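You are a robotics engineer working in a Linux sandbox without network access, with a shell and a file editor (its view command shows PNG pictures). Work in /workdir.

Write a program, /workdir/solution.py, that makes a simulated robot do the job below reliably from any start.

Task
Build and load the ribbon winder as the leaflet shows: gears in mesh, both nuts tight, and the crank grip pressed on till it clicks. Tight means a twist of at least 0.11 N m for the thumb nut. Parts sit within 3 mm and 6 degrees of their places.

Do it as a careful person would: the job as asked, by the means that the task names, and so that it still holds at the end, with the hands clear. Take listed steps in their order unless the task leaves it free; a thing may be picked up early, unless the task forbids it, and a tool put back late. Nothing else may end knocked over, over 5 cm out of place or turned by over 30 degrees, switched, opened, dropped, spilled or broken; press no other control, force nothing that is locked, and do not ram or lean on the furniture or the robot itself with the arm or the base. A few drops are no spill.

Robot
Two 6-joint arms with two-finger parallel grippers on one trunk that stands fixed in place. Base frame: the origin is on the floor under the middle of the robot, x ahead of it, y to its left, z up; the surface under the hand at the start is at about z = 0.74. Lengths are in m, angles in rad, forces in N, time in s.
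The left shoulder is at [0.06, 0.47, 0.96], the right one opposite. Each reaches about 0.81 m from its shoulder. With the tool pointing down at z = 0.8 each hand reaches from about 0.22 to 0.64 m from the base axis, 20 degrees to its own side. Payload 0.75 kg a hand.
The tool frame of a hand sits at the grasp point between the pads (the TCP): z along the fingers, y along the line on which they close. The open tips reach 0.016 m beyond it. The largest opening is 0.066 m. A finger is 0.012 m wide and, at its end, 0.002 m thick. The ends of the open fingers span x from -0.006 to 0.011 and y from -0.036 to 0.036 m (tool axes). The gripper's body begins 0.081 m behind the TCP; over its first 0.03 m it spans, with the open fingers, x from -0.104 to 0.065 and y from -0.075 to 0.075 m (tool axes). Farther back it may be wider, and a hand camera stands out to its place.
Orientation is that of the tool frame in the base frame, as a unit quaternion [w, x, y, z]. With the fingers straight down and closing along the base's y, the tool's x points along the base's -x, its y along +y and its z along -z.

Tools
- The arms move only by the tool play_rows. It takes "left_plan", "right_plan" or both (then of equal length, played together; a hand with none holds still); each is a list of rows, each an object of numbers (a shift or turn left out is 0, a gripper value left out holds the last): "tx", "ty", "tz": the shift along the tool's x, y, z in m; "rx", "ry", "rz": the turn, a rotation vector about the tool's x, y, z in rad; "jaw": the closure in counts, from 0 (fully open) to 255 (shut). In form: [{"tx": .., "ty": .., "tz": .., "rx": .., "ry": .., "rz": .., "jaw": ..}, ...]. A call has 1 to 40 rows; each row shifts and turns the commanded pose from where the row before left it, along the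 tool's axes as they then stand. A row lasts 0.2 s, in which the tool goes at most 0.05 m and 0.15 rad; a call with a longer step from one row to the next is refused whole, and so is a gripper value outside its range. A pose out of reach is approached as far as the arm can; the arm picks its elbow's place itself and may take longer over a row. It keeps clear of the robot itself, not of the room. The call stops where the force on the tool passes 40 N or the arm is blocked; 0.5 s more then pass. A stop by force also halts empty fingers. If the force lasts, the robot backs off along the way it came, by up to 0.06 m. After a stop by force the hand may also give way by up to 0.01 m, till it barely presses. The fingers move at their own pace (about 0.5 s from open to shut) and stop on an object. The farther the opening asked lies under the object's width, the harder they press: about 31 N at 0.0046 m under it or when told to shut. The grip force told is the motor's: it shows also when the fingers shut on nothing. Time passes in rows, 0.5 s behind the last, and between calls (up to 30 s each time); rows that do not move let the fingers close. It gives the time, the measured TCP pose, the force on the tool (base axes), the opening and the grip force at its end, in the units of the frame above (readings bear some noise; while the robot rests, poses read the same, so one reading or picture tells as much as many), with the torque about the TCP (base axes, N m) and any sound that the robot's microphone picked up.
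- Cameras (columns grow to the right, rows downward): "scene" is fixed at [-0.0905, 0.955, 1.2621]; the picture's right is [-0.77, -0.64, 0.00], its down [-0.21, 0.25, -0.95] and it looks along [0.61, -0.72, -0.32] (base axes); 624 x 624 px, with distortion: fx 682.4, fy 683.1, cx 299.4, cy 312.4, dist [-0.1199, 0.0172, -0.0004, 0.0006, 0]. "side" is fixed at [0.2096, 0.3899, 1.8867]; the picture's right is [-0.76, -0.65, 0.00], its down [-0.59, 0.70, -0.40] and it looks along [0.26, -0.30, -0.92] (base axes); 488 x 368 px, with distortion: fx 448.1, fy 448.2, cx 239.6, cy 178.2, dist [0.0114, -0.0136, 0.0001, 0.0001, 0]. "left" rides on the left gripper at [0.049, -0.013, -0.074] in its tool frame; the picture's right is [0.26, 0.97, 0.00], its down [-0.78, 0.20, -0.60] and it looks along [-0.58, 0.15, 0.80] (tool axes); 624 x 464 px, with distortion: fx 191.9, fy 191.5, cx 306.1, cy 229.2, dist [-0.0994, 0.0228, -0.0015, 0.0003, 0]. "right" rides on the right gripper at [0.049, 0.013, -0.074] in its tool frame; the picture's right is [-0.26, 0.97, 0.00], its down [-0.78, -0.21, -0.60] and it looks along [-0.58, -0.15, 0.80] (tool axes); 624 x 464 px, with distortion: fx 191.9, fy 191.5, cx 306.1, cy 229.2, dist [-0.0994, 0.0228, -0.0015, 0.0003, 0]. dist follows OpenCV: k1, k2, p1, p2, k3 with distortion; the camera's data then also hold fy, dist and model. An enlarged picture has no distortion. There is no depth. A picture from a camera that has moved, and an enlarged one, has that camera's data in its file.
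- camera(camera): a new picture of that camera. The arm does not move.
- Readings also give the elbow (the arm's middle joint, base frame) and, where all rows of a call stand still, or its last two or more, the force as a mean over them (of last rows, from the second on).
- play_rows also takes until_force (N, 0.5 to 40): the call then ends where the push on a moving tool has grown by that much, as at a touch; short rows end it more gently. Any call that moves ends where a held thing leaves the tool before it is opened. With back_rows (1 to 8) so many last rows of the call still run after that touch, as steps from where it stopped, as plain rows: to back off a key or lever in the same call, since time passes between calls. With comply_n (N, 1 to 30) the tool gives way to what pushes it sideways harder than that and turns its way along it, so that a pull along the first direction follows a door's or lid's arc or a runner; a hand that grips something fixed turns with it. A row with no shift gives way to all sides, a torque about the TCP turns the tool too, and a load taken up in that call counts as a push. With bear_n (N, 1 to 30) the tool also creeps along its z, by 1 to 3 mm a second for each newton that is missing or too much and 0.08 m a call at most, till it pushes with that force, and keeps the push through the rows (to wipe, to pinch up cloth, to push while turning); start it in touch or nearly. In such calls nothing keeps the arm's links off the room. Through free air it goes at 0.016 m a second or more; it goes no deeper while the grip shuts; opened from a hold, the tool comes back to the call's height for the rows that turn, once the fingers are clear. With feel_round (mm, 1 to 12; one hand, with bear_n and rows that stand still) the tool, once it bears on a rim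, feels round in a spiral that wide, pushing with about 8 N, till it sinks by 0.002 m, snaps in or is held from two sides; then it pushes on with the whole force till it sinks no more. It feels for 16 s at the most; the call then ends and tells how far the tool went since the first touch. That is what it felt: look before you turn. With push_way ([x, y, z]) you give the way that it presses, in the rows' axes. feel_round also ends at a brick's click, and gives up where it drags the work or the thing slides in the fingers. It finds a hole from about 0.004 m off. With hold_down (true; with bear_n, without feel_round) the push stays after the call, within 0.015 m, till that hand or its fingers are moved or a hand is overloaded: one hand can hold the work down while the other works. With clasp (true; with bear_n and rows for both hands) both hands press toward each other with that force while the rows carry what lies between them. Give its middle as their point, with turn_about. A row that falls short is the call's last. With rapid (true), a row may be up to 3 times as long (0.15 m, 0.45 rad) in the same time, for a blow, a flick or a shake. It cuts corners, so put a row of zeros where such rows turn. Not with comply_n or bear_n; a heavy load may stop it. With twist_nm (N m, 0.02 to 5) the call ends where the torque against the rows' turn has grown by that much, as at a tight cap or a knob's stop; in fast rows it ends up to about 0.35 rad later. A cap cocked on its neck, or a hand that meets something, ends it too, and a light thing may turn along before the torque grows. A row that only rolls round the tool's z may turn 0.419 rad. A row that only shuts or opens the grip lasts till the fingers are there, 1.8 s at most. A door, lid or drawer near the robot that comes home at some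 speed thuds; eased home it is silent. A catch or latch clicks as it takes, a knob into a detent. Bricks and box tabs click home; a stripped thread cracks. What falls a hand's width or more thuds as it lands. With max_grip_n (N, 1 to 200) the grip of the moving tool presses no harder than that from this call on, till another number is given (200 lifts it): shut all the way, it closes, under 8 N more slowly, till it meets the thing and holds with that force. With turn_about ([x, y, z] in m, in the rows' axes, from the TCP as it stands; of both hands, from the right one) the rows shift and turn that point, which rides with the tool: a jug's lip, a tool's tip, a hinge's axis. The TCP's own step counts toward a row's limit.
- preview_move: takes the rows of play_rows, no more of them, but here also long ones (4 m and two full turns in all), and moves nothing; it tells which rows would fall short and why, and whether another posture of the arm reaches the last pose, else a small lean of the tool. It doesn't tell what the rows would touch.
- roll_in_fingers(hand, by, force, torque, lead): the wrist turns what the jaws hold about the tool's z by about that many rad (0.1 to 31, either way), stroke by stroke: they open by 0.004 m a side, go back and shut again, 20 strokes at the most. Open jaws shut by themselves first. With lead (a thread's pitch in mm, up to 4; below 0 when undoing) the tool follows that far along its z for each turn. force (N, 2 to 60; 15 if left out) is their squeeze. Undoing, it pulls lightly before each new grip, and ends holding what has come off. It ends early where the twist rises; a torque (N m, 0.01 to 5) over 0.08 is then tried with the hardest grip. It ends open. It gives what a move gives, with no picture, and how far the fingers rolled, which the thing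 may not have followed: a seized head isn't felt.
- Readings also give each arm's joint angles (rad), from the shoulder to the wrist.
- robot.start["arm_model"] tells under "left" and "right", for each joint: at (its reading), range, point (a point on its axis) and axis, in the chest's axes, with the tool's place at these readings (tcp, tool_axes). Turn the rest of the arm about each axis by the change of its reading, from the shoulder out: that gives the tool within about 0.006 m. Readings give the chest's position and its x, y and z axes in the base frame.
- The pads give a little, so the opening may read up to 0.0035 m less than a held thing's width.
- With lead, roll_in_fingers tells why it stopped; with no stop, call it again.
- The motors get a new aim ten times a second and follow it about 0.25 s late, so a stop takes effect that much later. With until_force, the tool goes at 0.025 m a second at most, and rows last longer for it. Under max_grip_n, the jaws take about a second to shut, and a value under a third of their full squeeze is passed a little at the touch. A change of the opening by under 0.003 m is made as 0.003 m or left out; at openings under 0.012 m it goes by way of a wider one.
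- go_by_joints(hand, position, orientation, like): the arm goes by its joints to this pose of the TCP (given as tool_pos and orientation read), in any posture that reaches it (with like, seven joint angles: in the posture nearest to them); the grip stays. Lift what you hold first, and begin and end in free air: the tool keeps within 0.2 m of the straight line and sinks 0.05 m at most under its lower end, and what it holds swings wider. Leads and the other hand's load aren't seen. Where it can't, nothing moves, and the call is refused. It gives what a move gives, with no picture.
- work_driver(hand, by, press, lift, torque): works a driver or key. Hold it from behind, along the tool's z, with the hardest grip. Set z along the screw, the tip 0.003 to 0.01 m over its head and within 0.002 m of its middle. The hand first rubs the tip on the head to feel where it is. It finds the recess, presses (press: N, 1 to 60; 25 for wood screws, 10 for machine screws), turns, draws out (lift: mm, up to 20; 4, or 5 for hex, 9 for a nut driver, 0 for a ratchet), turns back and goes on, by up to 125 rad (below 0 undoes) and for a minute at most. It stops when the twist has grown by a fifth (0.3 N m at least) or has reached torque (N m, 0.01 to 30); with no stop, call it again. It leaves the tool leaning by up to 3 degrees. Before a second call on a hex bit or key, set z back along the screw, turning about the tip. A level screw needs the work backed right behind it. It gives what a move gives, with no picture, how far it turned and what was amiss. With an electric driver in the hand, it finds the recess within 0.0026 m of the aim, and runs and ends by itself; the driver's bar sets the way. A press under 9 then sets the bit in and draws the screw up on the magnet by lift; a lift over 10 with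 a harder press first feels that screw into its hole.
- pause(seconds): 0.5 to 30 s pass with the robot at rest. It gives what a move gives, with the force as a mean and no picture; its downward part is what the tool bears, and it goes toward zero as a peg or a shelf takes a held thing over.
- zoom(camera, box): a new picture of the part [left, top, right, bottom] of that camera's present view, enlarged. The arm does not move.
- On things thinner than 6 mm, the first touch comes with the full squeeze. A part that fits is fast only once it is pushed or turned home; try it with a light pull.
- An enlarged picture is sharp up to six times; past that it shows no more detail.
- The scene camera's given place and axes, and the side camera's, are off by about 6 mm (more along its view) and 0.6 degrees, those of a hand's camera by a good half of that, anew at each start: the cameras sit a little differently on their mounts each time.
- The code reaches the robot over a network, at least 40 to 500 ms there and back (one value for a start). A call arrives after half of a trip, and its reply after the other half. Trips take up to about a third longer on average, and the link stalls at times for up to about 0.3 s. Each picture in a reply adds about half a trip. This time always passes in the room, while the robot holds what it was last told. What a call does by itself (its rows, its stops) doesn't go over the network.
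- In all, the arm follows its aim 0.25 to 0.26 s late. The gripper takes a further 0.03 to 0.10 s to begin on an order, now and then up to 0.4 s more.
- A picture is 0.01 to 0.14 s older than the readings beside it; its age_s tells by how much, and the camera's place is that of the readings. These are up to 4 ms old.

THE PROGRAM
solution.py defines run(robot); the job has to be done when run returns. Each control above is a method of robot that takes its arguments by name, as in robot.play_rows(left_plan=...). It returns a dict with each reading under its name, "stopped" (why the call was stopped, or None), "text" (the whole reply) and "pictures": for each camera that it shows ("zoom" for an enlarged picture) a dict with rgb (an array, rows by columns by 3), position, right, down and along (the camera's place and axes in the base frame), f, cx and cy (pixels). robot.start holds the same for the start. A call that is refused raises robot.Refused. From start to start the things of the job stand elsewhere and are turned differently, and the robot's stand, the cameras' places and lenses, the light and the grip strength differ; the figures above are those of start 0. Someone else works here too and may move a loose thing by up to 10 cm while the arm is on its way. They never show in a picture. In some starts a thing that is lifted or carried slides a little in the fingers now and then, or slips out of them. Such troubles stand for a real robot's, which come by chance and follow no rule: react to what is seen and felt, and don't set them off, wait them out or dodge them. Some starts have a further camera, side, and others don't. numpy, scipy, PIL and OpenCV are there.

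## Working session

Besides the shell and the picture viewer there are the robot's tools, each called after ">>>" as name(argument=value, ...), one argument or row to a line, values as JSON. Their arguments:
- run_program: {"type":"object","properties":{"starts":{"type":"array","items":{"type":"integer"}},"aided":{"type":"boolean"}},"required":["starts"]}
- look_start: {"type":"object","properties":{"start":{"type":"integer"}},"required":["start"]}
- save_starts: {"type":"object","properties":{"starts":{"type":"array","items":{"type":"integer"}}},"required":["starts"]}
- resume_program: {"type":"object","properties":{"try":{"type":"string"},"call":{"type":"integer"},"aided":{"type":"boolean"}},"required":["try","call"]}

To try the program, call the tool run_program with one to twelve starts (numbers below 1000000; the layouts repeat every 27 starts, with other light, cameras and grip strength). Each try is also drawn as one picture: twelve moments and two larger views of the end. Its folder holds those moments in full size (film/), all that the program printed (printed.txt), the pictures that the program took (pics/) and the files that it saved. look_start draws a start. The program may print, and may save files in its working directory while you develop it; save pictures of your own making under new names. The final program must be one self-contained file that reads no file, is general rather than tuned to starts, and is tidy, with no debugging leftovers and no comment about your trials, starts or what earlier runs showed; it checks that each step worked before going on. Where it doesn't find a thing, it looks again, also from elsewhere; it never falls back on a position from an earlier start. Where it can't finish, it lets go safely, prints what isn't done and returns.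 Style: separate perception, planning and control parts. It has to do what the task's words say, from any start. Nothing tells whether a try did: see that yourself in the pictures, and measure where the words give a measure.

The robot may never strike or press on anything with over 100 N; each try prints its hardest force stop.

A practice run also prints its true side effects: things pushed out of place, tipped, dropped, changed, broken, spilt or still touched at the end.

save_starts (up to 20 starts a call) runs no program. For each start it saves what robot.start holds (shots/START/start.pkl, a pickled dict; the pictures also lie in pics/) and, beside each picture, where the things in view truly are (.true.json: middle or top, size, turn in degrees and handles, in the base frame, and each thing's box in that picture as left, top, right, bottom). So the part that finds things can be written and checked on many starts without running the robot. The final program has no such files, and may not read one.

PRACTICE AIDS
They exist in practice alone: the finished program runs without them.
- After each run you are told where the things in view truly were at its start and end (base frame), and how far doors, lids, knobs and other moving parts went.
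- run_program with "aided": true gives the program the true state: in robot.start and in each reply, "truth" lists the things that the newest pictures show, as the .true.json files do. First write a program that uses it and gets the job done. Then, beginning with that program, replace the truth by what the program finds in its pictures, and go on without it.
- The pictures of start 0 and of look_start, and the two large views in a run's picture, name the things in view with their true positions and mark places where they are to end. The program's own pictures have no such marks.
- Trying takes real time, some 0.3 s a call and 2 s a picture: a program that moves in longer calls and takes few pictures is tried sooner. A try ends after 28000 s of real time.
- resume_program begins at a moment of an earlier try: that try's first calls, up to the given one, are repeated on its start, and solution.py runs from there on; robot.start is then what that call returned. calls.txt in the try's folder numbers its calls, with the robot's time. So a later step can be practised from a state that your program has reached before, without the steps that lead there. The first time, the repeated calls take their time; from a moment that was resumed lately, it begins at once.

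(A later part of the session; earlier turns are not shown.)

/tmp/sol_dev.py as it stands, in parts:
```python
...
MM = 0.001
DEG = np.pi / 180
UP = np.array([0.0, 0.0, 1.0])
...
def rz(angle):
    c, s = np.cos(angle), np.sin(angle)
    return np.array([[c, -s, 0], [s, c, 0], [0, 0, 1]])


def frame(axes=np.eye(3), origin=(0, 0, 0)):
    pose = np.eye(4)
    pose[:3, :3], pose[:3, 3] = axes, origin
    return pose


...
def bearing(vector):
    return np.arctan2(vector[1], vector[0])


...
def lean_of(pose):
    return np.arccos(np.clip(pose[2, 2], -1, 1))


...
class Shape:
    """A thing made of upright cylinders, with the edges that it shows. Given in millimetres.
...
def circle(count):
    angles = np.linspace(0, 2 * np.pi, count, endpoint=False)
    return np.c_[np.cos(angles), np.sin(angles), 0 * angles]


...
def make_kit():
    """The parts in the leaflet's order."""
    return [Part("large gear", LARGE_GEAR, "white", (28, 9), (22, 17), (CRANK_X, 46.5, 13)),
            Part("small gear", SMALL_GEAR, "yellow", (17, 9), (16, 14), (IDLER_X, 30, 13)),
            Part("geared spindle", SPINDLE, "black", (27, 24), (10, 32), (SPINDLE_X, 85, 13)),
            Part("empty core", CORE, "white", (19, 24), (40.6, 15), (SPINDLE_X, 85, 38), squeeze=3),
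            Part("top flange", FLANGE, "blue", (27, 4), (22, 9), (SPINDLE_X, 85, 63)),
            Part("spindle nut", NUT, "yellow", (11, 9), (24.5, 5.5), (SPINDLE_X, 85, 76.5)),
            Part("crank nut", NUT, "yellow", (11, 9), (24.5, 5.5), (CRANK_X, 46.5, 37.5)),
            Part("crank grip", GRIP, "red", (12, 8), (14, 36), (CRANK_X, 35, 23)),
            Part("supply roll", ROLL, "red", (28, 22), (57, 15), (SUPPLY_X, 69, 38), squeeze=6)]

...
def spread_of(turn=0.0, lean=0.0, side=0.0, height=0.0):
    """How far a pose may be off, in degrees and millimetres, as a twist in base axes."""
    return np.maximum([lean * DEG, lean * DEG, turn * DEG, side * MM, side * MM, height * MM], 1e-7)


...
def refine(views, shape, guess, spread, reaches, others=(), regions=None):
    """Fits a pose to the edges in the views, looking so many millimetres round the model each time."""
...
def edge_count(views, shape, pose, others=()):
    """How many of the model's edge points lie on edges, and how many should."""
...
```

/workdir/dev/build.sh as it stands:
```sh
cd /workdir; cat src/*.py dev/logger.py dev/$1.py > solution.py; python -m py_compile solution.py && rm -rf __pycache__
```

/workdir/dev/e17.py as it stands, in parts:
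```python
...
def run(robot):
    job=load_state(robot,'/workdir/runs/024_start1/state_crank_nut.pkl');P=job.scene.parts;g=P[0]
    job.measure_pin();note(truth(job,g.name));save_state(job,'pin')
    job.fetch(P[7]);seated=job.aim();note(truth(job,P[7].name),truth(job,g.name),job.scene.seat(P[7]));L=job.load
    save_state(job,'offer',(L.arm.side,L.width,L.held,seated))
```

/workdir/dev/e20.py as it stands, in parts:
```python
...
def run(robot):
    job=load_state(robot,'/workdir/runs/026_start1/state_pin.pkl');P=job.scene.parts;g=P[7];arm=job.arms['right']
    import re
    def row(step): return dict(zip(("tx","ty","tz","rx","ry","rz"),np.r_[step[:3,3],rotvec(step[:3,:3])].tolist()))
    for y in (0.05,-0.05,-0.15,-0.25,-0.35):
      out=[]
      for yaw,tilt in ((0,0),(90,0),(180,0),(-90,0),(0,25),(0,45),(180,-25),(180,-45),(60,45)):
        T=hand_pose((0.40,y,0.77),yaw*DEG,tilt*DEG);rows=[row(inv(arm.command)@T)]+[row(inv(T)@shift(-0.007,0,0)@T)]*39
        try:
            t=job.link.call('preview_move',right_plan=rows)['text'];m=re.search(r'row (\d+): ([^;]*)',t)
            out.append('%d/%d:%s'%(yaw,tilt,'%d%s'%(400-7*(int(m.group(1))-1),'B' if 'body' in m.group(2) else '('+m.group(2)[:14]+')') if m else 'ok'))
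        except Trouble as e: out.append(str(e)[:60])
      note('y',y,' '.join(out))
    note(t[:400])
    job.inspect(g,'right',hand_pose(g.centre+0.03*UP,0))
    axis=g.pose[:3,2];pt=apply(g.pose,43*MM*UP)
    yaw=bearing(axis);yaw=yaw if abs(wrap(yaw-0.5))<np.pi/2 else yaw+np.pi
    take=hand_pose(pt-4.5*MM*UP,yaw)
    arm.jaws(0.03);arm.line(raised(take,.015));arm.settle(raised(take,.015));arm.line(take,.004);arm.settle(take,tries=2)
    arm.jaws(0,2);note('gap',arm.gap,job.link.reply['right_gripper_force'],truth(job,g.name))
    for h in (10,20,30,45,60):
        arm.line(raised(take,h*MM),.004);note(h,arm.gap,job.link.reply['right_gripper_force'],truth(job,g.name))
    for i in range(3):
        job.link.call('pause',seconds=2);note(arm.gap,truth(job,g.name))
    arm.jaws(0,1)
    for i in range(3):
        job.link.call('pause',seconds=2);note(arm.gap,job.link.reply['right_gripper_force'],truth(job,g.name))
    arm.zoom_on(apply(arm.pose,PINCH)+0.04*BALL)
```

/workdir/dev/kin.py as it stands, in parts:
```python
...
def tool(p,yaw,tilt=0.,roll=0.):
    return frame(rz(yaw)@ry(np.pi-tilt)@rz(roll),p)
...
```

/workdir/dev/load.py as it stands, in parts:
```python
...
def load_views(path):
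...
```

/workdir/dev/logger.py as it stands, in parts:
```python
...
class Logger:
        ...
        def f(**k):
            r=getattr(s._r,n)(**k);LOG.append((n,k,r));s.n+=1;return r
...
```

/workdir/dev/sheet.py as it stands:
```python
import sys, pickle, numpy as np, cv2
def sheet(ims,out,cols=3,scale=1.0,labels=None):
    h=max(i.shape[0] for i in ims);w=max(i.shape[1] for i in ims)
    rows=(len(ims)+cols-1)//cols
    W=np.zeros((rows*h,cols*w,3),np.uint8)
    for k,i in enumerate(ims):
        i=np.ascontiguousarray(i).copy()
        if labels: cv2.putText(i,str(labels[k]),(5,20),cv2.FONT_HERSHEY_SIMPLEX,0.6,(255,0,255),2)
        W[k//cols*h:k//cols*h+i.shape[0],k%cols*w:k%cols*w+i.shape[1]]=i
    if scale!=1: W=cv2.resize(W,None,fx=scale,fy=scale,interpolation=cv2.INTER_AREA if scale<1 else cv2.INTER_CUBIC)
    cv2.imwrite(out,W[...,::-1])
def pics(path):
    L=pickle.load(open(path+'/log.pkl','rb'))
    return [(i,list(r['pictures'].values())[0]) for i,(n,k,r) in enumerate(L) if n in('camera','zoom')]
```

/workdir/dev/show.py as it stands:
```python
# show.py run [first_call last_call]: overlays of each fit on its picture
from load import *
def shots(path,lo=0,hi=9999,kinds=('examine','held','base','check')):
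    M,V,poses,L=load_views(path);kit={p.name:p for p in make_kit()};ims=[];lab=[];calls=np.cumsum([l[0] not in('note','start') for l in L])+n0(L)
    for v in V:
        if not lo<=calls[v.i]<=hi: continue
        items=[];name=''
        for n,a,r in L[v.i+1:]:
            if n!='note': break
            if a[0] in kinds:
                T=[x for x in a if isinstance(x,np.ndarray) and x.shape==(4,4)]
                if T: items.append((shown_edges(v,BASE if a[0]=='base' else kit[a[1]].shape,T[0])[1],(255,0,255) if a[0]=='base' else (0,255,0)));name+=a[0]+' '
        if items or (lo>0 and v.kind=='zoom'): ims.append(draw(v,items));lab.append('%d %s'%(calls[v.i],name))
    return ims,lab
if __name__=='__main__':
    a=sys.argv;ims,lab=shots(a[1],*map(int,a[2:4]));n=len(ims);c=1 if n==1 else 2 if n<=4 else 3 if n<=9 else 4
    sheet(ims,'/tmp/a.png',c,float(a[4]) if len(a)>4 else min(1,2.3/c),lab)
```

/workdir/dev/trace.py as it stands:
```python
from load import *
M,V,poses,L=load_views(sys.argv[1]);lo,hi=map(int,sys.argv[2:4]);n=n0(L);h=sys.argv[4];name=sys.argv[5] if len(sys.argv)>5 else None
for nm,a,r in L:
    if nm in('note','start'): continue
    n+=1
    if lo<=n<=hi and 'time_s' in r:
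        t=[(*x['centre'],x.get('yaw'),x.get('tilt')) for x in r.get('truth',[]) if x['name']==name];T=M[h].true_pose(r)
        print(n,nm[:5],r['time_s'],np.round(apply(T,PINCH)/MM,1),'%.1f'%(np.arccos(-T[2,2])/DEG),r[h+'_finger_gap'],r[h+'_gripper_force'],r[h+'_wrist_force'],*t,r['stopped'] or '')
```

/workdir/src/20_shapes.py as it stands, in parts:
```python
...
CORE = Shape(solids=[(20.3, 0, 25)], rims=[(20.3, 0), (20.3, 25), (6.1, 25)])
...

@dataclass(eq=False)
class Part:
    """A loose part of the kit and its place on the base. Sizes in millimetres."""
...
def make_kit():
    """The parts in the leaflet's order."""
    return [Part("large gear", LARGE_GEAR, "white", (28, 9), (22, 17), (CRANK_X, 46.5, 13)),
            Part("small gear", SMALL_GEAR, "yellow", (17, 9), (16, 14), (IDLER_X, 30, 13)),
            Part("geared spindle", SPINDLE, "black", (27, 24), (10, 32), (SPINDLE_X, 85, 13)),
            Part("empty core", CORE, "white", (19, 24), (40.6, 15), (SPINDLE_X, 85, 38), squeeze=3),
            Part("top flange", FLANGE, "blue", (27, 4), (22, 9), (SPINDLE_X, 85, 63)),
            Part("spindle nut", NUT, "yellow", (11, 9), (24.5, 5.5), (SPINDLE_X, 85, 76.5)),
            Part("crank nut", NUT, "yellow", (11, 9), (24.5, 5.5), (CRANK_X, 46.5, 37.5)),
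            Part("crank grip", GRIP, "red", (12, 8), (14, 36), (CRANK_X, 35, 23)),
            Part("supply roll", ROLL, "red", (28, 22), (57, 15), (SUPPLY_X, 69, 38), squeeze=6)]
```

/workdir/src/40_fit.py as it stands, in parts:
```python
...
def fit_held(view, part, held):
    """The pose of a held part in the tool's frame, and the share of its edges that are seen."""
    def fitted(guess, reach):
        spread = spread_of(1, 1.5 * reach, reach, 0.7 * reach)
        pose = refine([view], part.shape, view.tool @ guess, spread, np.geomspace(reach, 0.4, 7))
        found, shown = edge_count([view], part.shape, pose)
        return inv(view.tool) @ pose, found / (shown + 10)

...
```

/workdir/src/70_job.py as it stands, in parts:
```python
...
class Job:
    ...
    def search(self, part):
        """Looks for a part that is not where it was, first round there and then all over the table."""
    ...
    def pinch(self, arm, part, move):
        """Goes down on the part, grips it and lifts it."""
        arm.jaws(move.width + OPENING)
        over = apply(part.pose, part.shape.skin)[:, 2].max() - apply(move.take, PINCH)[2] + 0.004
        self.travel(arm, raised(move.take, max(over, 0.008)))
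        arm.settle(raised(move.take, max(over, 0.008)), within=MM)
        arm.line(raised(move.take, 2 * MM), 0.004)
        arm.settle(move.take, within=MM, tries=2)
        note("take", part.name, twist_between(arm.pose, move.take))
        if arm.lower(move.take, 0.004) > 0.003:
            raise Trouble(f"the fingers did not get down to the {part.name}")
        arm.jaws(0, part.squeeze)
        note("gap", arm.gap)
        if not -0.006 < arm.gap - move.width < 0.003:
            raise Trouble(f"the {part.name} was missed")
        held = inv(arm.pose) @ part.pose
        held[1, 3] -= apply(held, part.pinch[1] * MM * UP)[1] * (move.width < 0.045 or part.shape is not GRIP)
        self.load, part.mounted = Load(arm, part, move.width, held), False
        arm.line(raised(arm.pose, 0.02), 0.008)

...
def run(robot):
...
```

View /tmp/a.png

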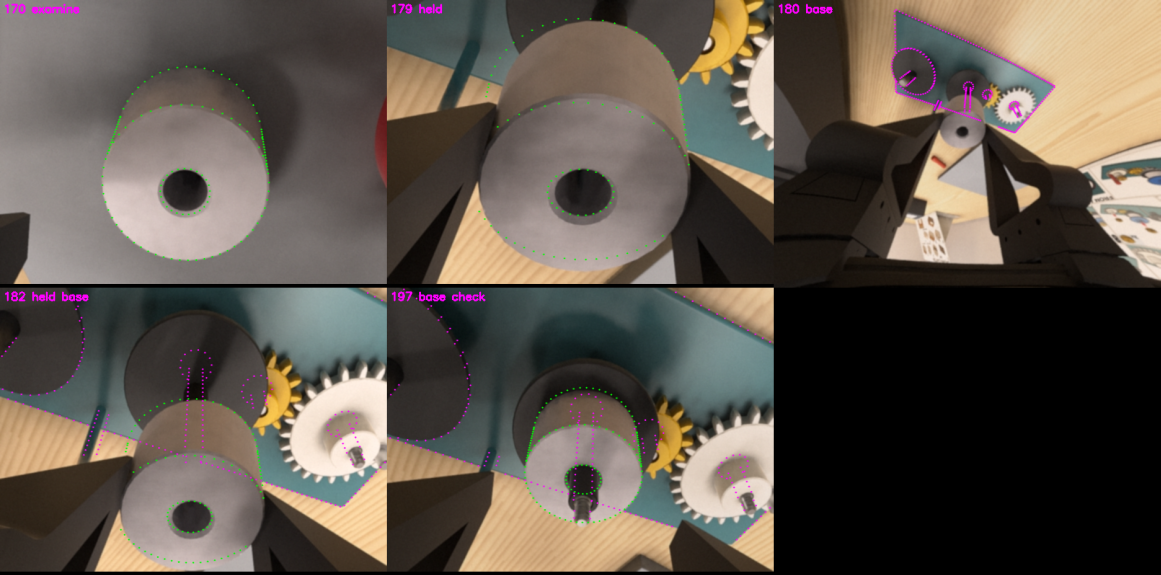

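```bash
cd /workdir; cat > dev/t.py <<'E'
from load import *
for path in ('runs/034_start0','runs/024_start1'):
  M,V,poses,L=load_views(path)
  for v in V:
    a=L[v.i+1][1] if L[v.i+1][0]=='note' else None
    if not a or a[0]!='held' or a[1]!='empty core': continue
    T=a[3];side=v.model.side;print(v.gap,v.reply[side+'_gripper_force'],a[2])
    y=v.tool[:3,1];T=frame(rz(bearing(y)-np.pi/2),T[:3,3])
    for A in (1,1.04,1.08,1.12):
        o=[]
        for B in (.86,.89,.92,.95):
            def oval(r,z,n): 
                p=circle(n)*[r*A,r*B,0]+[0,0,z];return np.vstack([p,p[:1]])
            S=Shape(solids=[(20.3*B-.3,0,25)],paths=[oval(20.3,0,56),oval(20.3,25,56),oval(6.1,25,24)],step=5)
            S.outline=lambda eye:[]
            P=refine([v],S,T,spread_of(1,3,2,2),np.geomspace(3,.4,9));f,s=edge_count([v],S,P);o.append('%.2f(%.1f %.1f %.1f l%.1f)'%(f/(s+10),*(P-T)[:3,3]/MM,lean_of(P)/DEG))
        print(A,*o)
E
python dev/t.py
```

```text
0.0359 1.3 0.38
1 0.44(0.0 1.2 4.3 l1.6) 0.58(0.6 1.4 4.2 l1.0) 0.61(1.0 0.9 3.4 l0.6) 0.38(1.5 0.3 2.3 l0.2)
1.04 0.38(0.8 -0.0 2.3 l1.8) 0.46(1.2 0.1 2.4 l1.2) 0.61(1.5 -0.0 2.0 l1.1) 0.57(1.9 -0.5 1.2 l0.9)
1.08 0.29(1.1 -0.3 1.3 l2.3) 0.38(1.5 -0.5 1.0 l2.2) 0.47(2.1 -1.0 0.4 l1.8) 0.53(2.5 -1.6 -0.4 l1.3)
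1.12 0.21(1.2 -0.1 0.7 l2.3) 0.22(1.2 0.0 0.7 l1.4) 0.27(1.8 -0.7 -0.1 l1.4) 0.33(2.0 -0.4 0.1 l0.8)
0.0359 1.4 0.38
1 0.42(-0.5 0.9 3.4 l2.6) 0.50(0.0 1.4 3.5 l2.7) 0.53(0.7 1.0 2.4 l2.4) 0.50(1.5 0.2 0.6 l1.9)
1.04 0.38(0.0 -0.8 1.5 l2.7) 0.45(0.5 0.1 2.1 l2.1) 0.57(1.0 0.3 2.2 l2.3) 0.55(1.4 -0.2 1.6 l2.2)
1.08 0.32(0.3 -0.9 0.9 l1.5) 0.39(1.0 -1.3 0.4 l1.9) 0.51(1.6 -0.8 0.7 l2.1) 0.57(2.0 -1.2 0.2 l1.8)
1.12 0.29(0.1 -0.3 0.7 l0.5) 0.33(0.9 -0.8 0.1 l0.8) 0.38(1.8 -1.8 -0.6 l1.4) 0.46(2.5 -2.2 -1.0 l1.5)
0.0312 4.4 0.28
1 0.40(1.0 -0.0 -0.5 l1.5) 0.36(0.5 -0.2 -0.4 l1.0) 0.39(-0.3 -0.5 -0.1 l1.9) 0.35(-0.3 -0.9 -0.3 l2.0)
1.04 0.50(2.1 -0.6 -1.9 l1.1) 0.40(1.7 -0.8 -2.0 l0.3) 0.41(0.6 -1.0 -1.3 l1.6) 0.41(-0.5 -1.4 -0.7 l3.5)
1.08 0.56(3.0 -1.4 -3.3 l0.6) 0.40(1.6 -1.6 -1.8 l0.8) 0.39(0.8 -1.9 -1.5 l2.4) 0.40(0.3 -2.1 -1.7 l3.7)
1.12 0.50(3.3 -2.2 -3.2 l0.7) 0.38(2.3 -2.4 -2.5 l0.8) 0.38(1.4 -2.6 -2.5 l2.9) 0.39(1.4 -2.9 -3.0 l3.5)
```

```bash
cd /workdir; python - <<'E'
def sub(path,a,b,cnt=1):
    s=open(path).read(); assert s.count(a)>=1,(path,a); open(path,'w').write(s.replace(a,b,cnt))
sub('src/20_shapes.py','''@dataclass(eq=False)
class Part:''','''def squashed_core(gap, across):
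    """The card core as fingers with that gap, closing along a line of its own frame, press it to an oval."""
    narrow = min(1, (gap / MM + 1.5) / 40.6)
    ring = np.vstack([circle(40), circle(1)]) * (1 + 0.4 * (1 - narrow), narrow, 0) @ rz(np.pi / 2 - bearing(across))
    return Shape([(20.2 * narrow, 0, 25)], paths=[ring * r + z * UP for r, z in ((20.3, 0), (20.3, 25), (6.1, 25))], step=3)


@dataclass(eq=False)
class Part:''')
sub('src/20_shapes.py','squeeze=3','squeeze=2')
sub('src/40_fit.py','''    def fitted(guess, reach):
        spread = spread_of(1, 1.5 * reach, reach, 0.7 * reach)
        pose = refine([view], part.shape, view.tool @ guess, spread, np.geomspace(reach, 0.4, 7))
        found, shown = edge_count([view], part.shape, pose)
''','''    shape = squashed_core(view.gap, held[1]) if part.shape is CORE else part.shape

    def fitted(guess, reach):
        spread = spread_of(1, 1.5 * reach, reach, 0.7 * reach)
        pose = refine([view], shape, view.tool @ guess, spread, np.geomspace(reach, 0.4, 7))
        found, shown = edge_count([view], shape, pose)
''')
sub('src/70_job.py','if not -0.006 < arm.gap - move.width < 0.003','if not -0.007 < arm.gap - move.width < 0.003')
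E
cat > dev/sum.py <<'E'
# sum.py run... : short digest of notes
import sys,re
for p in sys.argv[1:]:
    N=open(p+'/notes.txt').read().split('\n');out=[];cur=[]
    for l in N:
        w=l.split(' ',2)
        if len(w)<3: continue
        n,k,r=w;sh=re.search(r' ?(\d\.\d+|\b0\b|\b1\b) <',' '+r)
        if k in('examine','held','base','check') and sh:
            s=float(sh.group(1));lim={'examine':.5,'held':.45,'base':.42,'check':.45}[k]
            if s<lim: cur.append('%s:%s%.2f'%(n,k[0],s))
            elif k=='examine': cur.append('e')
            if k=='check' and r.count('<')==2: cur.append('z'+r.split('<')[2].split()[2])
        elif k in('entry','felt'): cur.append('%s%.0f'%(k[0].upper(),float(r.split()[0])))
        elif k=='wrench': cur.append('W'+r.replace(' ','/'))
        elif k=='press': cur.append('P'+r.split()[0])
        elif k=='trouble': cur.append('[%s %s]'%(n,r[:70].replace('the ','').replace('stopped: stopped in','stop')))
        elif k=='done':
            m=re.match(r'(\D+) ([\d.]+)',r);out.append('%s@%s %s'%(m.group(1).split()[-1],n,' '.join(cur)));cur=[]
    print(p[5:],'|',' | '.join(out),'|| '+' '.join(cur) if cur else '')
E
python dev/sum.py runs/034_start0; sh dev/build.sh full
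```

```text
034_start0 | gear@103 60:e0.07 e E-7 z0.2 | gear@131 e E-8 z-0.4 | spindle@167 e E-8 z0.5 | core@197 e 179:h0.38 182:h0.38 E-4 z-0.3 | flange@227 e E-8 z-0.9 | nut@302 e E-6 W0.2831/1 z-2.2 | nut@436 e e E-2 E-4 F-6 W0.2897/7 z-1.1 | grip@474 e E-8 P5 P7 | roll@501 e E-2 F-33 z-1.1 
```

>>> run_program(
  starts=[2,3,4,5,6,7],
  aided=true,
)

```text
start 2: the program ran to its end; ended at 1720 s after 883 calls; force stops 0; side effects: none; picture: runs/035_start2/film.png
truly, at the start (base frame, m): winder base middle [0.622, 0.029, 0.783], turned -21.0 degrees; large gear middle [0.665, -0.245, 0.766], turned 9.0 degrees; small gear middle [0.551, -0.308, 0.763], turned 156.0 degrees; geared spindle middle [0.67, 0.24, 0.785], turned -90.0 degrees; empty core middle [0.58, 0.264, 0.766], turned -107.0 degrees; top flange middle [0.626, 0.34, 0.76], turned -21.0 degrees; supply roll middle [0.545, 0.345, 0.766], turned -90.0 degrees; thumb nut middle [0.537, -0.41, 0.747], turned 39.0 degrees; thumb nut middle [0.572, -0.249, 0.76], turned -61.0 degrees; crank grip middle [0.689, -0.101, 0.754], turned 97.0 degrees; spool board middle [0.605, 0.29, 0.747], turned -90.0 degrees; gear board middle [0.604, -0.242, 0.747], turned -85.0 degrees
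truly, at the end (base frame, m): winder base middle [0.364, -0.034, 0.783], turned -11.0 degrees; large gear middle [0.435, -0.047, 0.765], turned 25.0 degrees; small gear middle [0.388, -0.039, 0.762], turned 163.0 degrees; geared spindle middle [0.358, -0.033, 0.784], turned -146.0 degrees; empty core middle [0.358, -0.033, 0.79], turned -171.0 degrees; top flange middle [0.358, -0.033, 0.809], turned -68.0 degrees; supply roll middle [0.545, 0.345, 0.766], turned -90.0 degrees; thumb nut middle [0.435, -0.047, 0.784], turned -148.0 degrees; thumb nut middle [0.358, -0.033, 0.823], turned 114.0 degrees; crank grip middle [0.689, -0.101, 0.754], turned 96.0 degrees; hair clip box middle [0.36, -0.655, 0.756], turned -90.0 degrees; satin petal box middle [0.26, -0.655, 0.755], turned -91.0 degrees; shipping label middle [0.465, -0.7, 0.815], turned -90.0 degrees; label feeder middle [0.491, -0.7, 0.777], turned -90.0 degrees; gear board middle [0.604, -0.242, 0.747], turned -85.0 degrees; spool board middle [0.605, 0.29, 0.747], turned -90.0 degrees
top flange, attempt 1: the top flange does not sit in its place
crank grip, attempt 1: the crank grip could not be made out
crank grip, attempt 2: the crank grip could not be made out
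crank grip, attempt 3: the crank grip could not be made out
crank grip, attempt 4: the crank grip could not be made out
crank grip, attempt 5: the crank grip could not be made out
Stopped: the crank grip could not be fitted.
Not done: crank grip, supply roll.

start 3: the program ran to its end; ended at 999 s after 522 calls; force stops 0; side effects: none; picture: runs/035_start3/film.png
truly, at the start (base frame, m): winder base middle [0.546, -0.067, 0.783], turned -76.0 degrees; large gear middle [0.599, -0.334, 0.766], turned -89.0 degrees; small gear middle [0.572, -0.402, 0.763], turned 1.0 degrees; geared spindle middle [0.62, 0.14, 0.785], turned -90.0 degrees; empty core middle [0.542, 0.133, 0.766], turned -26.0 degrees; top flange middle [0.608, 0.236, 0.76], turned -126.0 degrees; supply roll middle [0.495, 0.245, 0.766], turned -90.0 degrees; thumb nut middle [0.416, 0.032, 0.747], turned 126.0 degrees; thumb nut middle [0.501, -0.35, 0.76], turned 90.0 degrees; crank grip middle [0.459, -0.201, 0.747], turned 83.0 degrees; spool board middle [0.555, 0.19, 0.747], turned -90.0 degrees; gear board middle [0.54, -0.38, 0.747], turned -89.0 degrees
truly, at the end (base frame, m): winder base middle [0.457, -0.085, 0.783], turned -70.0 degrees; large gear middle [0.481, -0.153, 0.765], turned -82.0 degrees; small gear middle [0.464, -0.108, 0.762], turned 82.0 degrees; geared spindle middle [0.454, -0.079, 0.784], turned -101.0 degrees; empty core middle [0.454, -0.08, 0.79], turned -79.0 degrees; top flange middle [0.454, -0.08, 0.809], turned 175.0 degrees; supply roll middle [0.43, -0.012, 0.79], turned -101.0 degrees; thumb nut middle [0.454, -0.079, 0.823], turned -165.0 degrees; thumb nut middle [0.481, -0.153, 0.784], turned -101.0 degrees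; crank grip middle [0.484, -0.174, 0.788], turned 64.0 degrees; gear board middle [0.54, -0.38, 0.747], turned -89.0 degrees; hair clip box middle [0.31, -0.755, 0.756], turned -90.0 degrees; satin petal box middle [0.21, -0.755, 0.755], turned -91.0 degrees; shipping label middle [0.415, -0.8, 0.815], turned -90.0 degrees; label feeder middle [0.441, -0.8, 0.777], turned -90.0 degrees
The winder is built and loaded.

start 4: the program ran to its end; ended at 1857 s after 863 calls; force stops 0; side effects: none; picture: runs/035_start4/film.png
truly, at the start (base frame, m): winder base middle [0.527, 0.068, 0.783], turned 170.0 degrees; large gear middle [0.611, -0.187, 0.766], turned -90.0 degrees; small gear middle [0.556, -0.274, 0.763], turned 94.0 degrees; geared spindle middle [0.568, 0.232, 0.785], turned 149.0 degrees; empty core middle [0.495, 0.24, 0.766], turned -90.0 degrees; top flange middle [0.62, 0.345, 0.76], turned -90.0 degrees; supply roll middle [0.54, 0.338, 0.766], turned 12.0 degrees; thumb nut middle [0.554, -0.12, 0.76], turned -55.0 degrees; thumb nut middle [0.492, -0.192, 0.76], turned 151.0 degrees; crank grip middle [0.637, -0.075, 0.747], turned 152.0 degrees; shipping label middle [0.415, -0.7, 0.815], turned -90.0 degrees; label feeder middle [0.441, -0.7, 0.777], turned -90.0 degrees; hair clip box middle [0.31, -0.655, 0.756], turned -90.0 degrees; satin petal box middle [0.21, -0.655, 0.755], turned -91.0 degrees; brown carton left wall middle [0.32, -0.89, 0.748], turned to 2.0 degrees (shut 90.0, open 0.0); brown carton left top flap middle [0.405, -0.89, 0.748], turned to 0.0 degrees (shut 90.0, open 0.0)
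truly, at the end (base frame, m): winder base middle [0.384, -0.036, 0.783], turned 178.0 degrees; large gear middle [0.312, -0.034, 0.765], turned -108.0 degrees; small gear middle [0.36, -0.036, 0.762], turned 81.0 degrees; geared spindle middle [0.391, -0.036, 0.784], turned 96.0 degrees; empty core middle [0.391, -0.037, 0.79], turned -116.0 degrees; top flange middle [0.391, -0.037, 0.809], turned -139.0 degrees; supply roll middle [0.54, 0.338, 0.766], turned 12.0 degrees; thumb nut middle [0.312, -0.034, 0.784], turned 126.0 degrees; thumb nut middle [0.391, -0.036, 0.823], turned -60.0 degrees; crank grip middle [0.637, -0.075, 0.747], turned 152.0 degrees; hair clip box middle [0.31, -0.655, 0.756], turned -90.0 degrees; shipping label middle [0.415, -0.7, 0.815], turned -90.0 degrees; satin petal box middle [0.21, -0.655, 0.755], turned -91.0 degrees; label feeder middle [0.441, -0.7, 0.777], turned -90.0 degrees; spool board middle [0.555, 0.29, 0.747], turned -90.0 degrees; gear board middle [0.551, -0.232, 0.747], turned -90.0 degrees
truly, parts that move: brown carton left wall turns from 90 (shut) to 0 (open) degrees: 2 at the start, 2 to 2 on the way, 2 at the end; brown carton left top flap turns from 90 (shut) to 0 (open) degrees: 0 at the start, 0 to 0 on the way, 0 at the end
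crank grip, attempt 1: the crank grip could not be made out
crank grip, attempt 2: the crank grip could not be made out
crank grip, attempt 3: the crank grip could not be made out
crank grip, attempt 4: the crank grip could not be made out
crank grip, attempt 5: the crank grip could not be made out
Stopped: the crank grip could not be fitted.
Not done: crank grip, supply roll.

start 5: the program ran to its end; ended at 1129 s after 558 calls; force stops 0; side effects: none; picture: runs/035_start5/film.png
truly, at the start (base frame, m): winder base middle [0.552, -0.07, 0.783], turned -86.0 degrees; large gear middle [0.613, -0.305, 0.766], turned -91.0 degrees; small gear middle [0.543, -0.409, 0.763], turned 60.0 degrees; geared spindle middle [0.62, 0.14, 0.785], turned -90.0 degrees; empty core middle [0.5, 0.151, 0.766], turned 171.0 degrees; top flange middle [0.583, 0.224, 0.76], turned 170.0 degrees; supply roll middle [0.495, 0.245, 0.766], turned -90.0 degrees; thumb nut middle [0.54, -0.272, 0.76], turned -70.0 degrees; thumb nut middle [0.492, -0.347, 0.76], turned -91.0 degrees; crank grip middle [0.411, -0.172, 0.747], turned -119.0 degrees; spool board middle [0.555, 0.19, 0.747], turned -90.0 degrees; gear board middle [0.552, -0.348, 0.747], turned -91.0 degrees
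truly, at the end (base frame, m): winder base middle [0.441, -0.076, 0.783], turned -72.0 degrees; large gear middle [0.463, -0.145, 0.765], turned -95.0 degrees; small gear middle [0.449, -0.099, 0.762], turned 144.0 degrees; geared spindle middle [0.439, -0.07, 0.784], turned -116.0 degrees; empty core middle [0.439, -0.07, 0.79], turned 88.0 degrees; top flange middle [0.439, -0.07, 0.809], turned 105.0 degrees; supply roll middle [0.417, -0.002, 0.79], turned -124.0 degrees; thumb nut middle [0.439, -0.07, 0.823], turned 101.0 degrees; thumb nut middle [0.463, -0.145, 0.784], turned 83.0 degrees; crank grip middle [0.461, -0.166, 0.788], turned -94.0 degrees; gear board middle [0.552, -0.348, 0.747], turned -91.0 degrees; hair clip box middle [0.31, -0.755, 0.756], turned -90.0 degrees; satin petal box middle [0.21, -0.755, 0.755], turned -91.0 degrees; shipping label middle [0.415, -0.8, 0.815], turned -90.0 degrees; label feeder middle [0.441, -0.8, 0.777], turned -90.0 degrees
supply roll, attempt 1: the left arm stopped: stopped in row 5 (left hand): the held thing left the tool; the commanded pose is now the measured one
the supply roll is not seen in the fingers; letting go where it is
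The winder is built and loaded.

start 6: the program ran to its end; ended at 839 s after 357 calls; force stops 0; side effects: none; picture: runs/035_start6/film.png
truly, at the start (base frame, m): winder base middle [0.546, 0.012, 0.783], turned 118.0 degrees; large gear middle [0.613, -0.189, 0.766], turned 132.0 degrees; small gear middle [0.617, -0.29, 0.763], turned -167.0 degrees; geared spindle middle [0.597, 0.23, 0.785], turned 20.0 degrees; empty core middle [0.495, 0.265, 0.766], turned -17.0 degrees; top flange middle [0.62, 0.345, 0.76], turned -90.0 degrees; supply roll middle [0.495, 0.345, 0.766], turned -90.0 degrees; thumb nut middle [0.716, -0.331, 0.747], turned 29.0 degrees; thumb nut middle [0.536, -0.283, 0.76], turned 63.0 degrees; crank grip middle [0.419, -0.297, 0.758], turned 162.0 degrees; spool board middle [0.555, 0.29, 0.747], turned -90.0 degrees; gear board middle [0.555, -0.25, 0.747], turned -90.0 degrees
truly, at the end (base frame, m): winder base middle [0.318, -0.026, 0.783], turned 122.0 degrees; large gear middle [0.28, 0.035, 0.765], turned 15.0 degrees; small gear middle [0.305, -0.006, 0.762], turned 18.0 degrees; geared spindle middle [0.322, -0.032, 0.784], turned -15.0 degrees; empty core middle [0.322, -0.032, 0.79], turned -62.0 degrees; top flange middle [0.321, -0.032, 0.809], turned -146.0 degrees; supply roll middle [0.495, 0.345, 0.766], turned -90.0 degrees; thumb nut middle [0.716, -0.331, 0.747], turned 29.0 degrees; thumb nut middle [0.425, -0.026, 0.746], turned -169.0 degrees; crank grip middle [0.419, -0.297, 0.758], turned 163.0 degrees; hair clip box middle [0.31, -0.655, 0.756], turned -90.0 degrees; shipping label middle [0.415, -0.7, 0.815], turned -90.0 degrees; satin petal box middle [0.21,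 -0.655, 0.755], turned -91.0 degrees; label feeder middle [0.441, -0.7, 0.777], turned -90.0 degrees; spool board middle [0.555, 0.29, 0.747], turned -90.0 degrees; gear board middle [0.555, -0.25, 0.747], turned -90.0 degrees
spindle nut, attempt 1: the spindle nut does not take the thread
the spindle nut cannot be put down as it is held; letting go where it is
spindle nut, attempt 2: the spindle nut lies where no hand can take it
spindle nut, attempt 3: the spindle nut lies where no hand can take it
spindle nut, attempt 4: the spindle nut lies where no hand can take it
spindle nut, attempt 5: the spindle nut lies where no hand can take it
Stopped: the spindle nut could not be fitted.
Not done: spindle nut, crank nut, crank grip, supply roll.

start 7: the program ran to its end; ended at 907 s after 490 calls; force stops 0; side effects: none; picture: runs/035_start7/film.png
truly, at the start (base frame, m): winder base middle [0.542, 0.015, 0.783], turned -118.0 degrees; large gear middle [0.613, -0.283, 0.766], turned -107.0 degrees; small gear middle [0.528, -0.299, 0.763], turned 73.0 degrees; geared spindle middle [0.584, 0.244, 0.785], turned -2.0 degrees; empty core middle [0.495, 0.24, 0.766], turned -90.0 degrees; top flange middle [0.62, 0.345, 0.76], turned -90.0 degrees; supply roll middle [0.548, 0.345, 0.766], turned 179.0 degrees; thumb nut middle [0.69, -0.189, 0.752], turned 59.0 degrees; thumb nut middle [0.51, -0.227, 0.76], turned 64.0 degrees; crank grip middle [0.392, -0.234, 0.747], turned 177.0 degrees; gear board middle [0.549, -0.244, 0.747], turned -91.0 degrees
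truly, at the end (base frame, m): winder base middle [0.382, -0.024, 0.783], turned -129.0 degrees; large gear middle [0.337, -0.08, 0.765], turned -63.0 degrees; small gear middle [0.367, -0.042, 0.762], turned 90.0 degrees; geared spindle middle [0.386, -0.018, 0.784], turned -37.0 degrees; empty core middle [0.386, -0.018, 0.79], turned -125.0 degrees; top flange middle [0.386, -0.018, 0.809], turned -136.0 degrees; supply roll middle [0.548, 0.345, 0.766], turned 179.0 degrees; thumb nut middle [0.69, -0.189, 0.752], turned 59.0 degrees; thumb nut middle [0.386, -0.018, 0.823], turned -114.0 degrees; crank grip middle [0.392, -0.234, 0.747], turned 177.0 degrees; hair clip box middle [0.31, -0.655, 0.756], turned -90.0 degrees; shipping label middle [0.415, -0.7, 0.815], turned -90.0 degrees; satin petal box middle [0.21, -0.655, 0.755], turned -91.0 degrees; label feeder middle [0.441, -0.7, 0.777], turned -90.0 degrees; spool board middle [0.555, 0.29, 0.747], turned -90.0 degrees; gear board middle [0.549, -0.244, 0.747], turned -91.0 degrees
crank nut, attempt 1: the crank nut could not be made out
crank nut, attempt 2: the crank nut lies where no hand can take it
crank nut, attempt 3: the crank nut lies where no hand can take it
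crank nut, attempt 4: the crank nut lies where no hand can take it
crank nut, attempt 5: the crank nut is nowhere to be seen
Stopped: the crank nut could not be fitted.
Not done: crank nut, crank grip, supply roll.
```

```bash
cd /workdir; python dev/sum.py runs/035_*
```

```text
035_start2 | gear@90 e E-1 F-21 z-0.4 | gear@116 e E-7 z-0.4 | spindle@159 e E-6 z0.1 | core@190 e E-7 z-1.2 | flange@226 e E-4 218:c0.34 z1.6 [218 top flange does not sit in its place] z0.8 | nut@339 e E-3 E-3 F-7 E-3 F-6 W0.2407/11 z0.5 | nut@424 e E-6 W0.2498/11 z-1.2 || 432:e0.38 449:e0.38 466:e0.28 483:e0.29 500:e0.37 [514 crank grip could not be made out] 524:e0.39 541:e0.19 558:e0.18 575:e0.25 592:e0.24 [606 crank grip could not be made out] 616:e0.26 633:e0.39 650:e0.20 667:e0.35 684:e0.28 [698 crank grip could not be made out] 708:e0.38 725:e0.29 742:e0.28 759:e0.39 776:e0.37 [790 crank grip could not be made out] 800:e0.39 817:e0.18 834:e0.38 851:e0.29 868:e0.27 [882 crank grip could not be made out]
035_start3 | gear@139 e 57:e0.27 e e E-10 z-0.3 | gear@175 e E-8 z-0.7 | spindle@210 e E-4 z0.3 | core@241 e E-7 z1.1 | flange@271 e E-9 z-0.1 | nut@351 e E-6 W0.2493/11 z-0.3 | nut@427 e E-7 W0.2595/3 z-1.4 | grip@485 435:e0.45 e E-7 P5 P7 | roll@519 e E-6 z-1.1 
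035_start4 | gear@82 e E-8 z1.2 | gear@107 e E-7 z-0.2 | spindle@159 111:e0.07 e E-10 z0.1 | core@190 e E-6 z-0.1 | flange@219 e E-7 z-0.5 | nut@301 e E-6 W0.2027/11 z-2.1 | nut@404 e e E-5 W0.279/5 z-0.5 || 412:e0.35 429:e0.40 446:e0.36 463:e0.35 480:e0.39 [494 crank grip could not be made out] 504:e0.31 521:e0.36 538:e0.30 555:e0.28 572:e0.33 [586 crank grip could not be made out] 596:e0.35 613:e0.36 630:e0.35 647:e0.38 664:e0.30 [678 crank grip could not be made out] 688:e0.31 705:e0.31 722:e0.31 739:e0.34 756:e0.33 [770 crank grip could not be made out] 780:e0.32 797:e0.38 814:e0.33 831:e0.33 848:e0.29 [862 crank grip could not be made out]
035_start5 | gear@114 e 73:e0.10 e E-7 z-0.1 | gear@139 e E-2 F-17 z0.2 | spindle@188 e E-2 F-15 z0.4 | core@222 e E-7 z1.2 | flange@254 e E-6 z-0.2 | nut@328 e E-6 W0.2601/0 z-1.0 | nut@409 e E-7 W0.2612/6 z-1.7 | grip@474 e e E-3 F-12 P5 P7 | roll@555 e [490 left arm stop row 5 (left hand): held thing lef] 492:h0.01 500:c0.14 z8.3 e E-7 z-1.1 
035_start6 | gear@89 e E-1 F-10 z0.2 | gear@114 e E-8 z-0.4 | spindle@154 e E-7 z0.9 | core@187 e E-8 z-0.4 | flange@221 e E-9 z-1.0 || e E-5 E-4 F-8 E-6 F-12 E-6 F-13 E-7 F-14 [307 spindle nut does not take thread] 316:c0.23 z-3.0 e [333 spindle nut lies where no hand can take it] e [340 spindle nut lies where no hand can take it] e [347 spindle nut lies where no hand can take it] e [354 spindle nut lies where no hand can take it]
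035_start7 | gear@93 e E-7 z-0.1 | gear@126 e E-2 F-11 z-0.2 | spindle@165 e E-6 z-0.7 | core@193 e E-7 z-0.9 | flange@225 e E-4 z-0.1 | nut@310 e E-6 W0.2501/11 z-1.3 || 313:e0.29 330:e0.34 347:e0.30 364:e0.33 381:e0.47 [381 crank nut could not be made out] e [388 crank nut lies where no hand can take it] e [395 crank nut lies where no hand can take it] e [402 crank nut lies where no hand can take it] 409:e0.38 426:e0.37 443:e0.41 460:e0.41 [489 crank nut is nowhere to be seen]
```

```bash
cd /workdir; cat > dev/multi.py <<'E'
# multi.py run:lo:hi ... [scale]
from show import *
I=[];Lb=[];sc=0.62
for a in sys.argv[1:]:
    if ':' not in a: sc=float(a);continue
    r,lo,hi=a.split(':');ims,lab=shots('runs/'+r,int(lo),int(hi));I+=ims;Lb+=[r[4:]+' '+l for l in lab]
n=len(I);sheet(I,'/tmp/a.png',1 if n==1 else 2 if n<=4 else 3 if n<=9 else 4,sc,Lb)
E
python dev/multi.py 035_start2:432:466 035_start4:412:446 035_start7:313:313 035_start7:381:388 0.66; grep -E "^(432|449|466) " runs/035_start2/notes.txt;  grep -E "^(412|429|446) " runs/035_start4/notes.txt; grep -E "^(313|381|388) " runs/035_start7/notes.txt; grep -h found runs/035_start[247]/notes.txt | sed -E 's/^[^>]*>[^>]*>[^>]*>[^>]*>[^>]*>//'
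```

```text
432 examine crank grip 0.38 <692.5 -130.4 757.1 y123 l87.5>
449 examine crank grip 0.38 <690.6 -131.1 757.6 y120 l87.7>
466 examine crank grip 0.28 <695.2 -139.1 758.1 y124 l87.9>
412 examine crank grip 0.35 <648.7 -51.9 746.7 y44 l90.2>
429 examine crank grip 0.4 <649.8 -50.7 744.8 y59 l91.0>
446 examine crank grip 0.36 <649.6 -50.4 745.0 y59 l91.5>
313 examine crank nut 0.29 <677.6 -195.6 754.0 y0 l52.1>
381 examine crank nut 0.47 <681.7 -194.1 749.1 y-0 l52.1>
381 trouble the crank nut could not be made out
388 examine crank nut 0.6 <682.4 -193.8 747.9 y0 l54.6>
388 trouble the crank nut lies where no hand can take it
 <569.6 -255.8 751.8 y-0 l0.1> <533.6 -416.5 737.6 y0 l0.1> <692.5 -140.2 758.2 y107 l88.5> <550.1 339.3 750.1 y-0 l0.1>
 <493.0 -188.7 752.4 y0 l0.1> <554.2 -115.4 752.9 y-0 l0.0> <650.4 -50.5 744.2 y-124 l89.1> <535.7 342.5 749.6 y-0 l0.1>
 <506.2 -232.0 755.5 y-0 l0.1> <684.7 -196.3 754.4 y0 l0.0> <387.1 -263.3 748.2 y83 l89.8> <552.6 339.0 753.8 y-0 l0.2>
```

View /tmp/a.png

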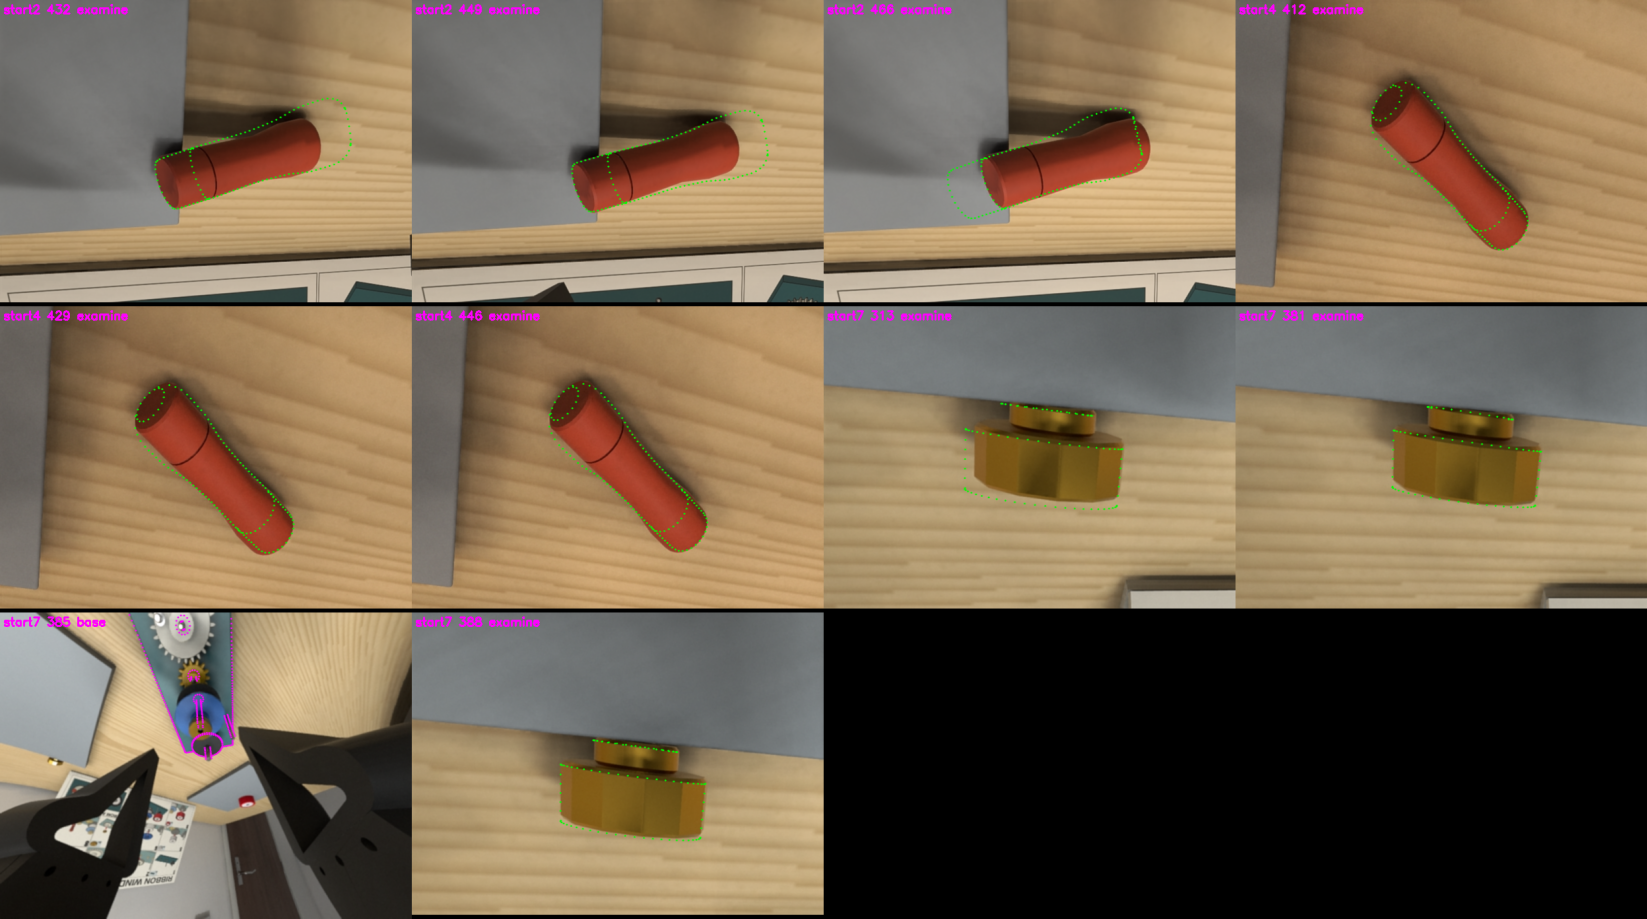

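```bash
cd /workdir; awk '$1>=222 && $1<=334' runs/035_start6/notes.txt | grep -v -E " (base|state) " | cut -c1-120 | head -32; python dev/trace.py runs/035_start6 240 256 right 'thumb nut' | sed -E 's/\(0\.716[^)]*\)//' | cut -c1-150; python dev/multi.py 035_start6:222:265 035_start6:333:333 035_start2:218:218 0.6
```

```text
225 examine spindle nut 0.66 <532.5 -282.5 753.2 y-0 l0.1>
233 take spindle nut (-0.2 -0.0 0.3|0.1 -0.7 -0.4)
236 gap 0.0232
239 held spindle nut 0.7 <321.5 -40.5 839.6 y39 l2.9>
243 held spindle nut 0.71 <317.2 -41.4 839.4 y-177 l5.4>
244 offer [-0.2 0.4 3.8]
247 entry -4.521 [-2.6 -5.2 1.9]
249 pull (-0.1 0.1 -0.0|0.1 0.2 6.0) [-2.8 -2.6 -1.9]
253 held spindle nut 0.61 <325.5 -41.4 837.3 y-177 l7.4>
256 offer [0.0 -0.5 3.6]
259 entry -4.436 [-0.7 -1.5 3.7]
260 felt -7.781 [-4.6 -6.0 5.0]
262 pull (-0.3 0.3 0.5|-0.5 -0.2 2.7) [-3.7 -4.9 -0.7]
266 held spindle nut 0.66 <326.4 -46.3 827.4 y180 l24.0>
271 offer [-0.7 -0.4 3.6]
274 entry -6.192 [1.8 3.3 2.6]
275 felt -12.12 [2.6 4.2 2.8]
277 pull (0.7 -0.7 -0.1|-1.4 1.7 17.1) [2.4 2.7 -0.3]
281 held spindle nut 0.68 <332.2 -25.9 843.5 y-177 l19.3>
285 offer [-0.7 -0.1 2.7]
288 entry -6.095 [-1.4 -3.2 1.8]
289 felt -13.48 [2.3 3.5 2.2]
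291 pull (-0.0 0.1 -0.0|-0.2 1.3 8.3) [-2.5 -4.9 -2.0]
295 held spindle nut 0.65 <333.4 -28.0 836.6 y-178 l23.3>
299 offer [-0.2 -0.4 1.9]
302 entry -7.253 [5.4 8.3 4.2]
303 felt -14.09 [2.6 4.1 2.5]
305 pull (0.3 0.0 0.1|0.4 0.8 8.3) [-3.0 -3.9 -2.6]
307 trouble the spindle nut does not take the thread
309 held spindle nut 0.63 <342.3 -41.9 843.9 y-131 l55.8>
316 check spindle nut 0.23 <316.4 -33.4 814.2 y122 l0.6> <-0.1 0.6 -3.0 y-0 l0.1>
333 examine spindle nut 0.61 <421.0 -26.3 752.9 y-180 l176.5>
241 play_ 541.9 [316.9 -44.2 841.9] 3.0 0.0232 32.0 [-0.5, -1.4, -1.5]  (0.323, -0.041, 0.847, 102.0, 3) 
242 play_ 544.2 [321.5 -39.5 842.2] 2.8 0.0232 32.7 [2.8, 4.1, 0.8]  (0.321, -0.042, 0.847, -114.0, 3) 
244 play_ 547.4 [321.9 -38.1 832.7] 0.9 0.0232 33.3 [-0.4, -0.6, -1.3]  (0.322, -0.04, 0.838, -114.0, 1) 
245 play_ 549.7 [322.  -37.9 826.5] 0.6 0.0232 33.2 [4.4, 5.8, -0.4]  (0.322, -0.04, 0.831, -114.0, 1) 
246 play_ 551.9 [321.8 -38.4 825.3] 0.5 0.0232 32.8 [-1.0, -2.4, 1.0]  (0.322, -0.04, 0.83, -114.0, 1) 
247 play_ 554.2 [322.1 -38.  824.4] 0.5 0.0235 32.8 [-2.6, -5.2, 1.9]  (0.322, -0.04, 0.83, -113.0, 4) 
248 play_ 557.8 [324.5 -36.9 825.4] 1.0 0.0232 32.6 [-0.8, -5.6, 4.3]  (0.329, -0.041, 0.832, -44.0, 8) 
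249 play_ 560.1 [324.6 -36.7 831.4] 1.0 0.0232 32.9 [-2.8, -2.6, -1.9]  (0.329, -0.041, 0.838, -44.0, 7) 
250 play_ 562.2 [325.8 -37.4 833.9] 1.1 0.0232 33.3 [3.9, 5.3, -1.5]  (0.33, -0.042, 0.84, -44.0, 8) 
251 play_ 563.9 [326.2 -37.5 837.8] 1.4 0.0232 32.9 [3.0, 5.4, -0.3]  (0.33, -0.042, 0.844, -44.0, 8) 
252 play_ 567.4 [330.  -39.4 839.8] 1.5 0.0232 32.7 [-3.7, -5.3, -1.3]  (0.33, -0.041, 0.846, -108.0, 9) 
254 play_ 570.7 [322.3 -37.2 833.8] 0.5 0.0232 32.6 [0.2, 1.1, -0.5]  (0.322, -0.039, 0.84, -108.0, 8) 
255 play_ 572.4 [322.8 -37.8 833. ] 0.6 0.0232 32.8 [0.1, -0.3, -0.6]  (0.323, -0.04, 0.839, -107.0, 8) 
256 play_ 574.1 [322.9 -38.1 832.6] 0.8 0.0232 32.9 [0.5, 1.3, -0.1]  (0.323, -0.04, 0.839, -108.0, 8) 
```

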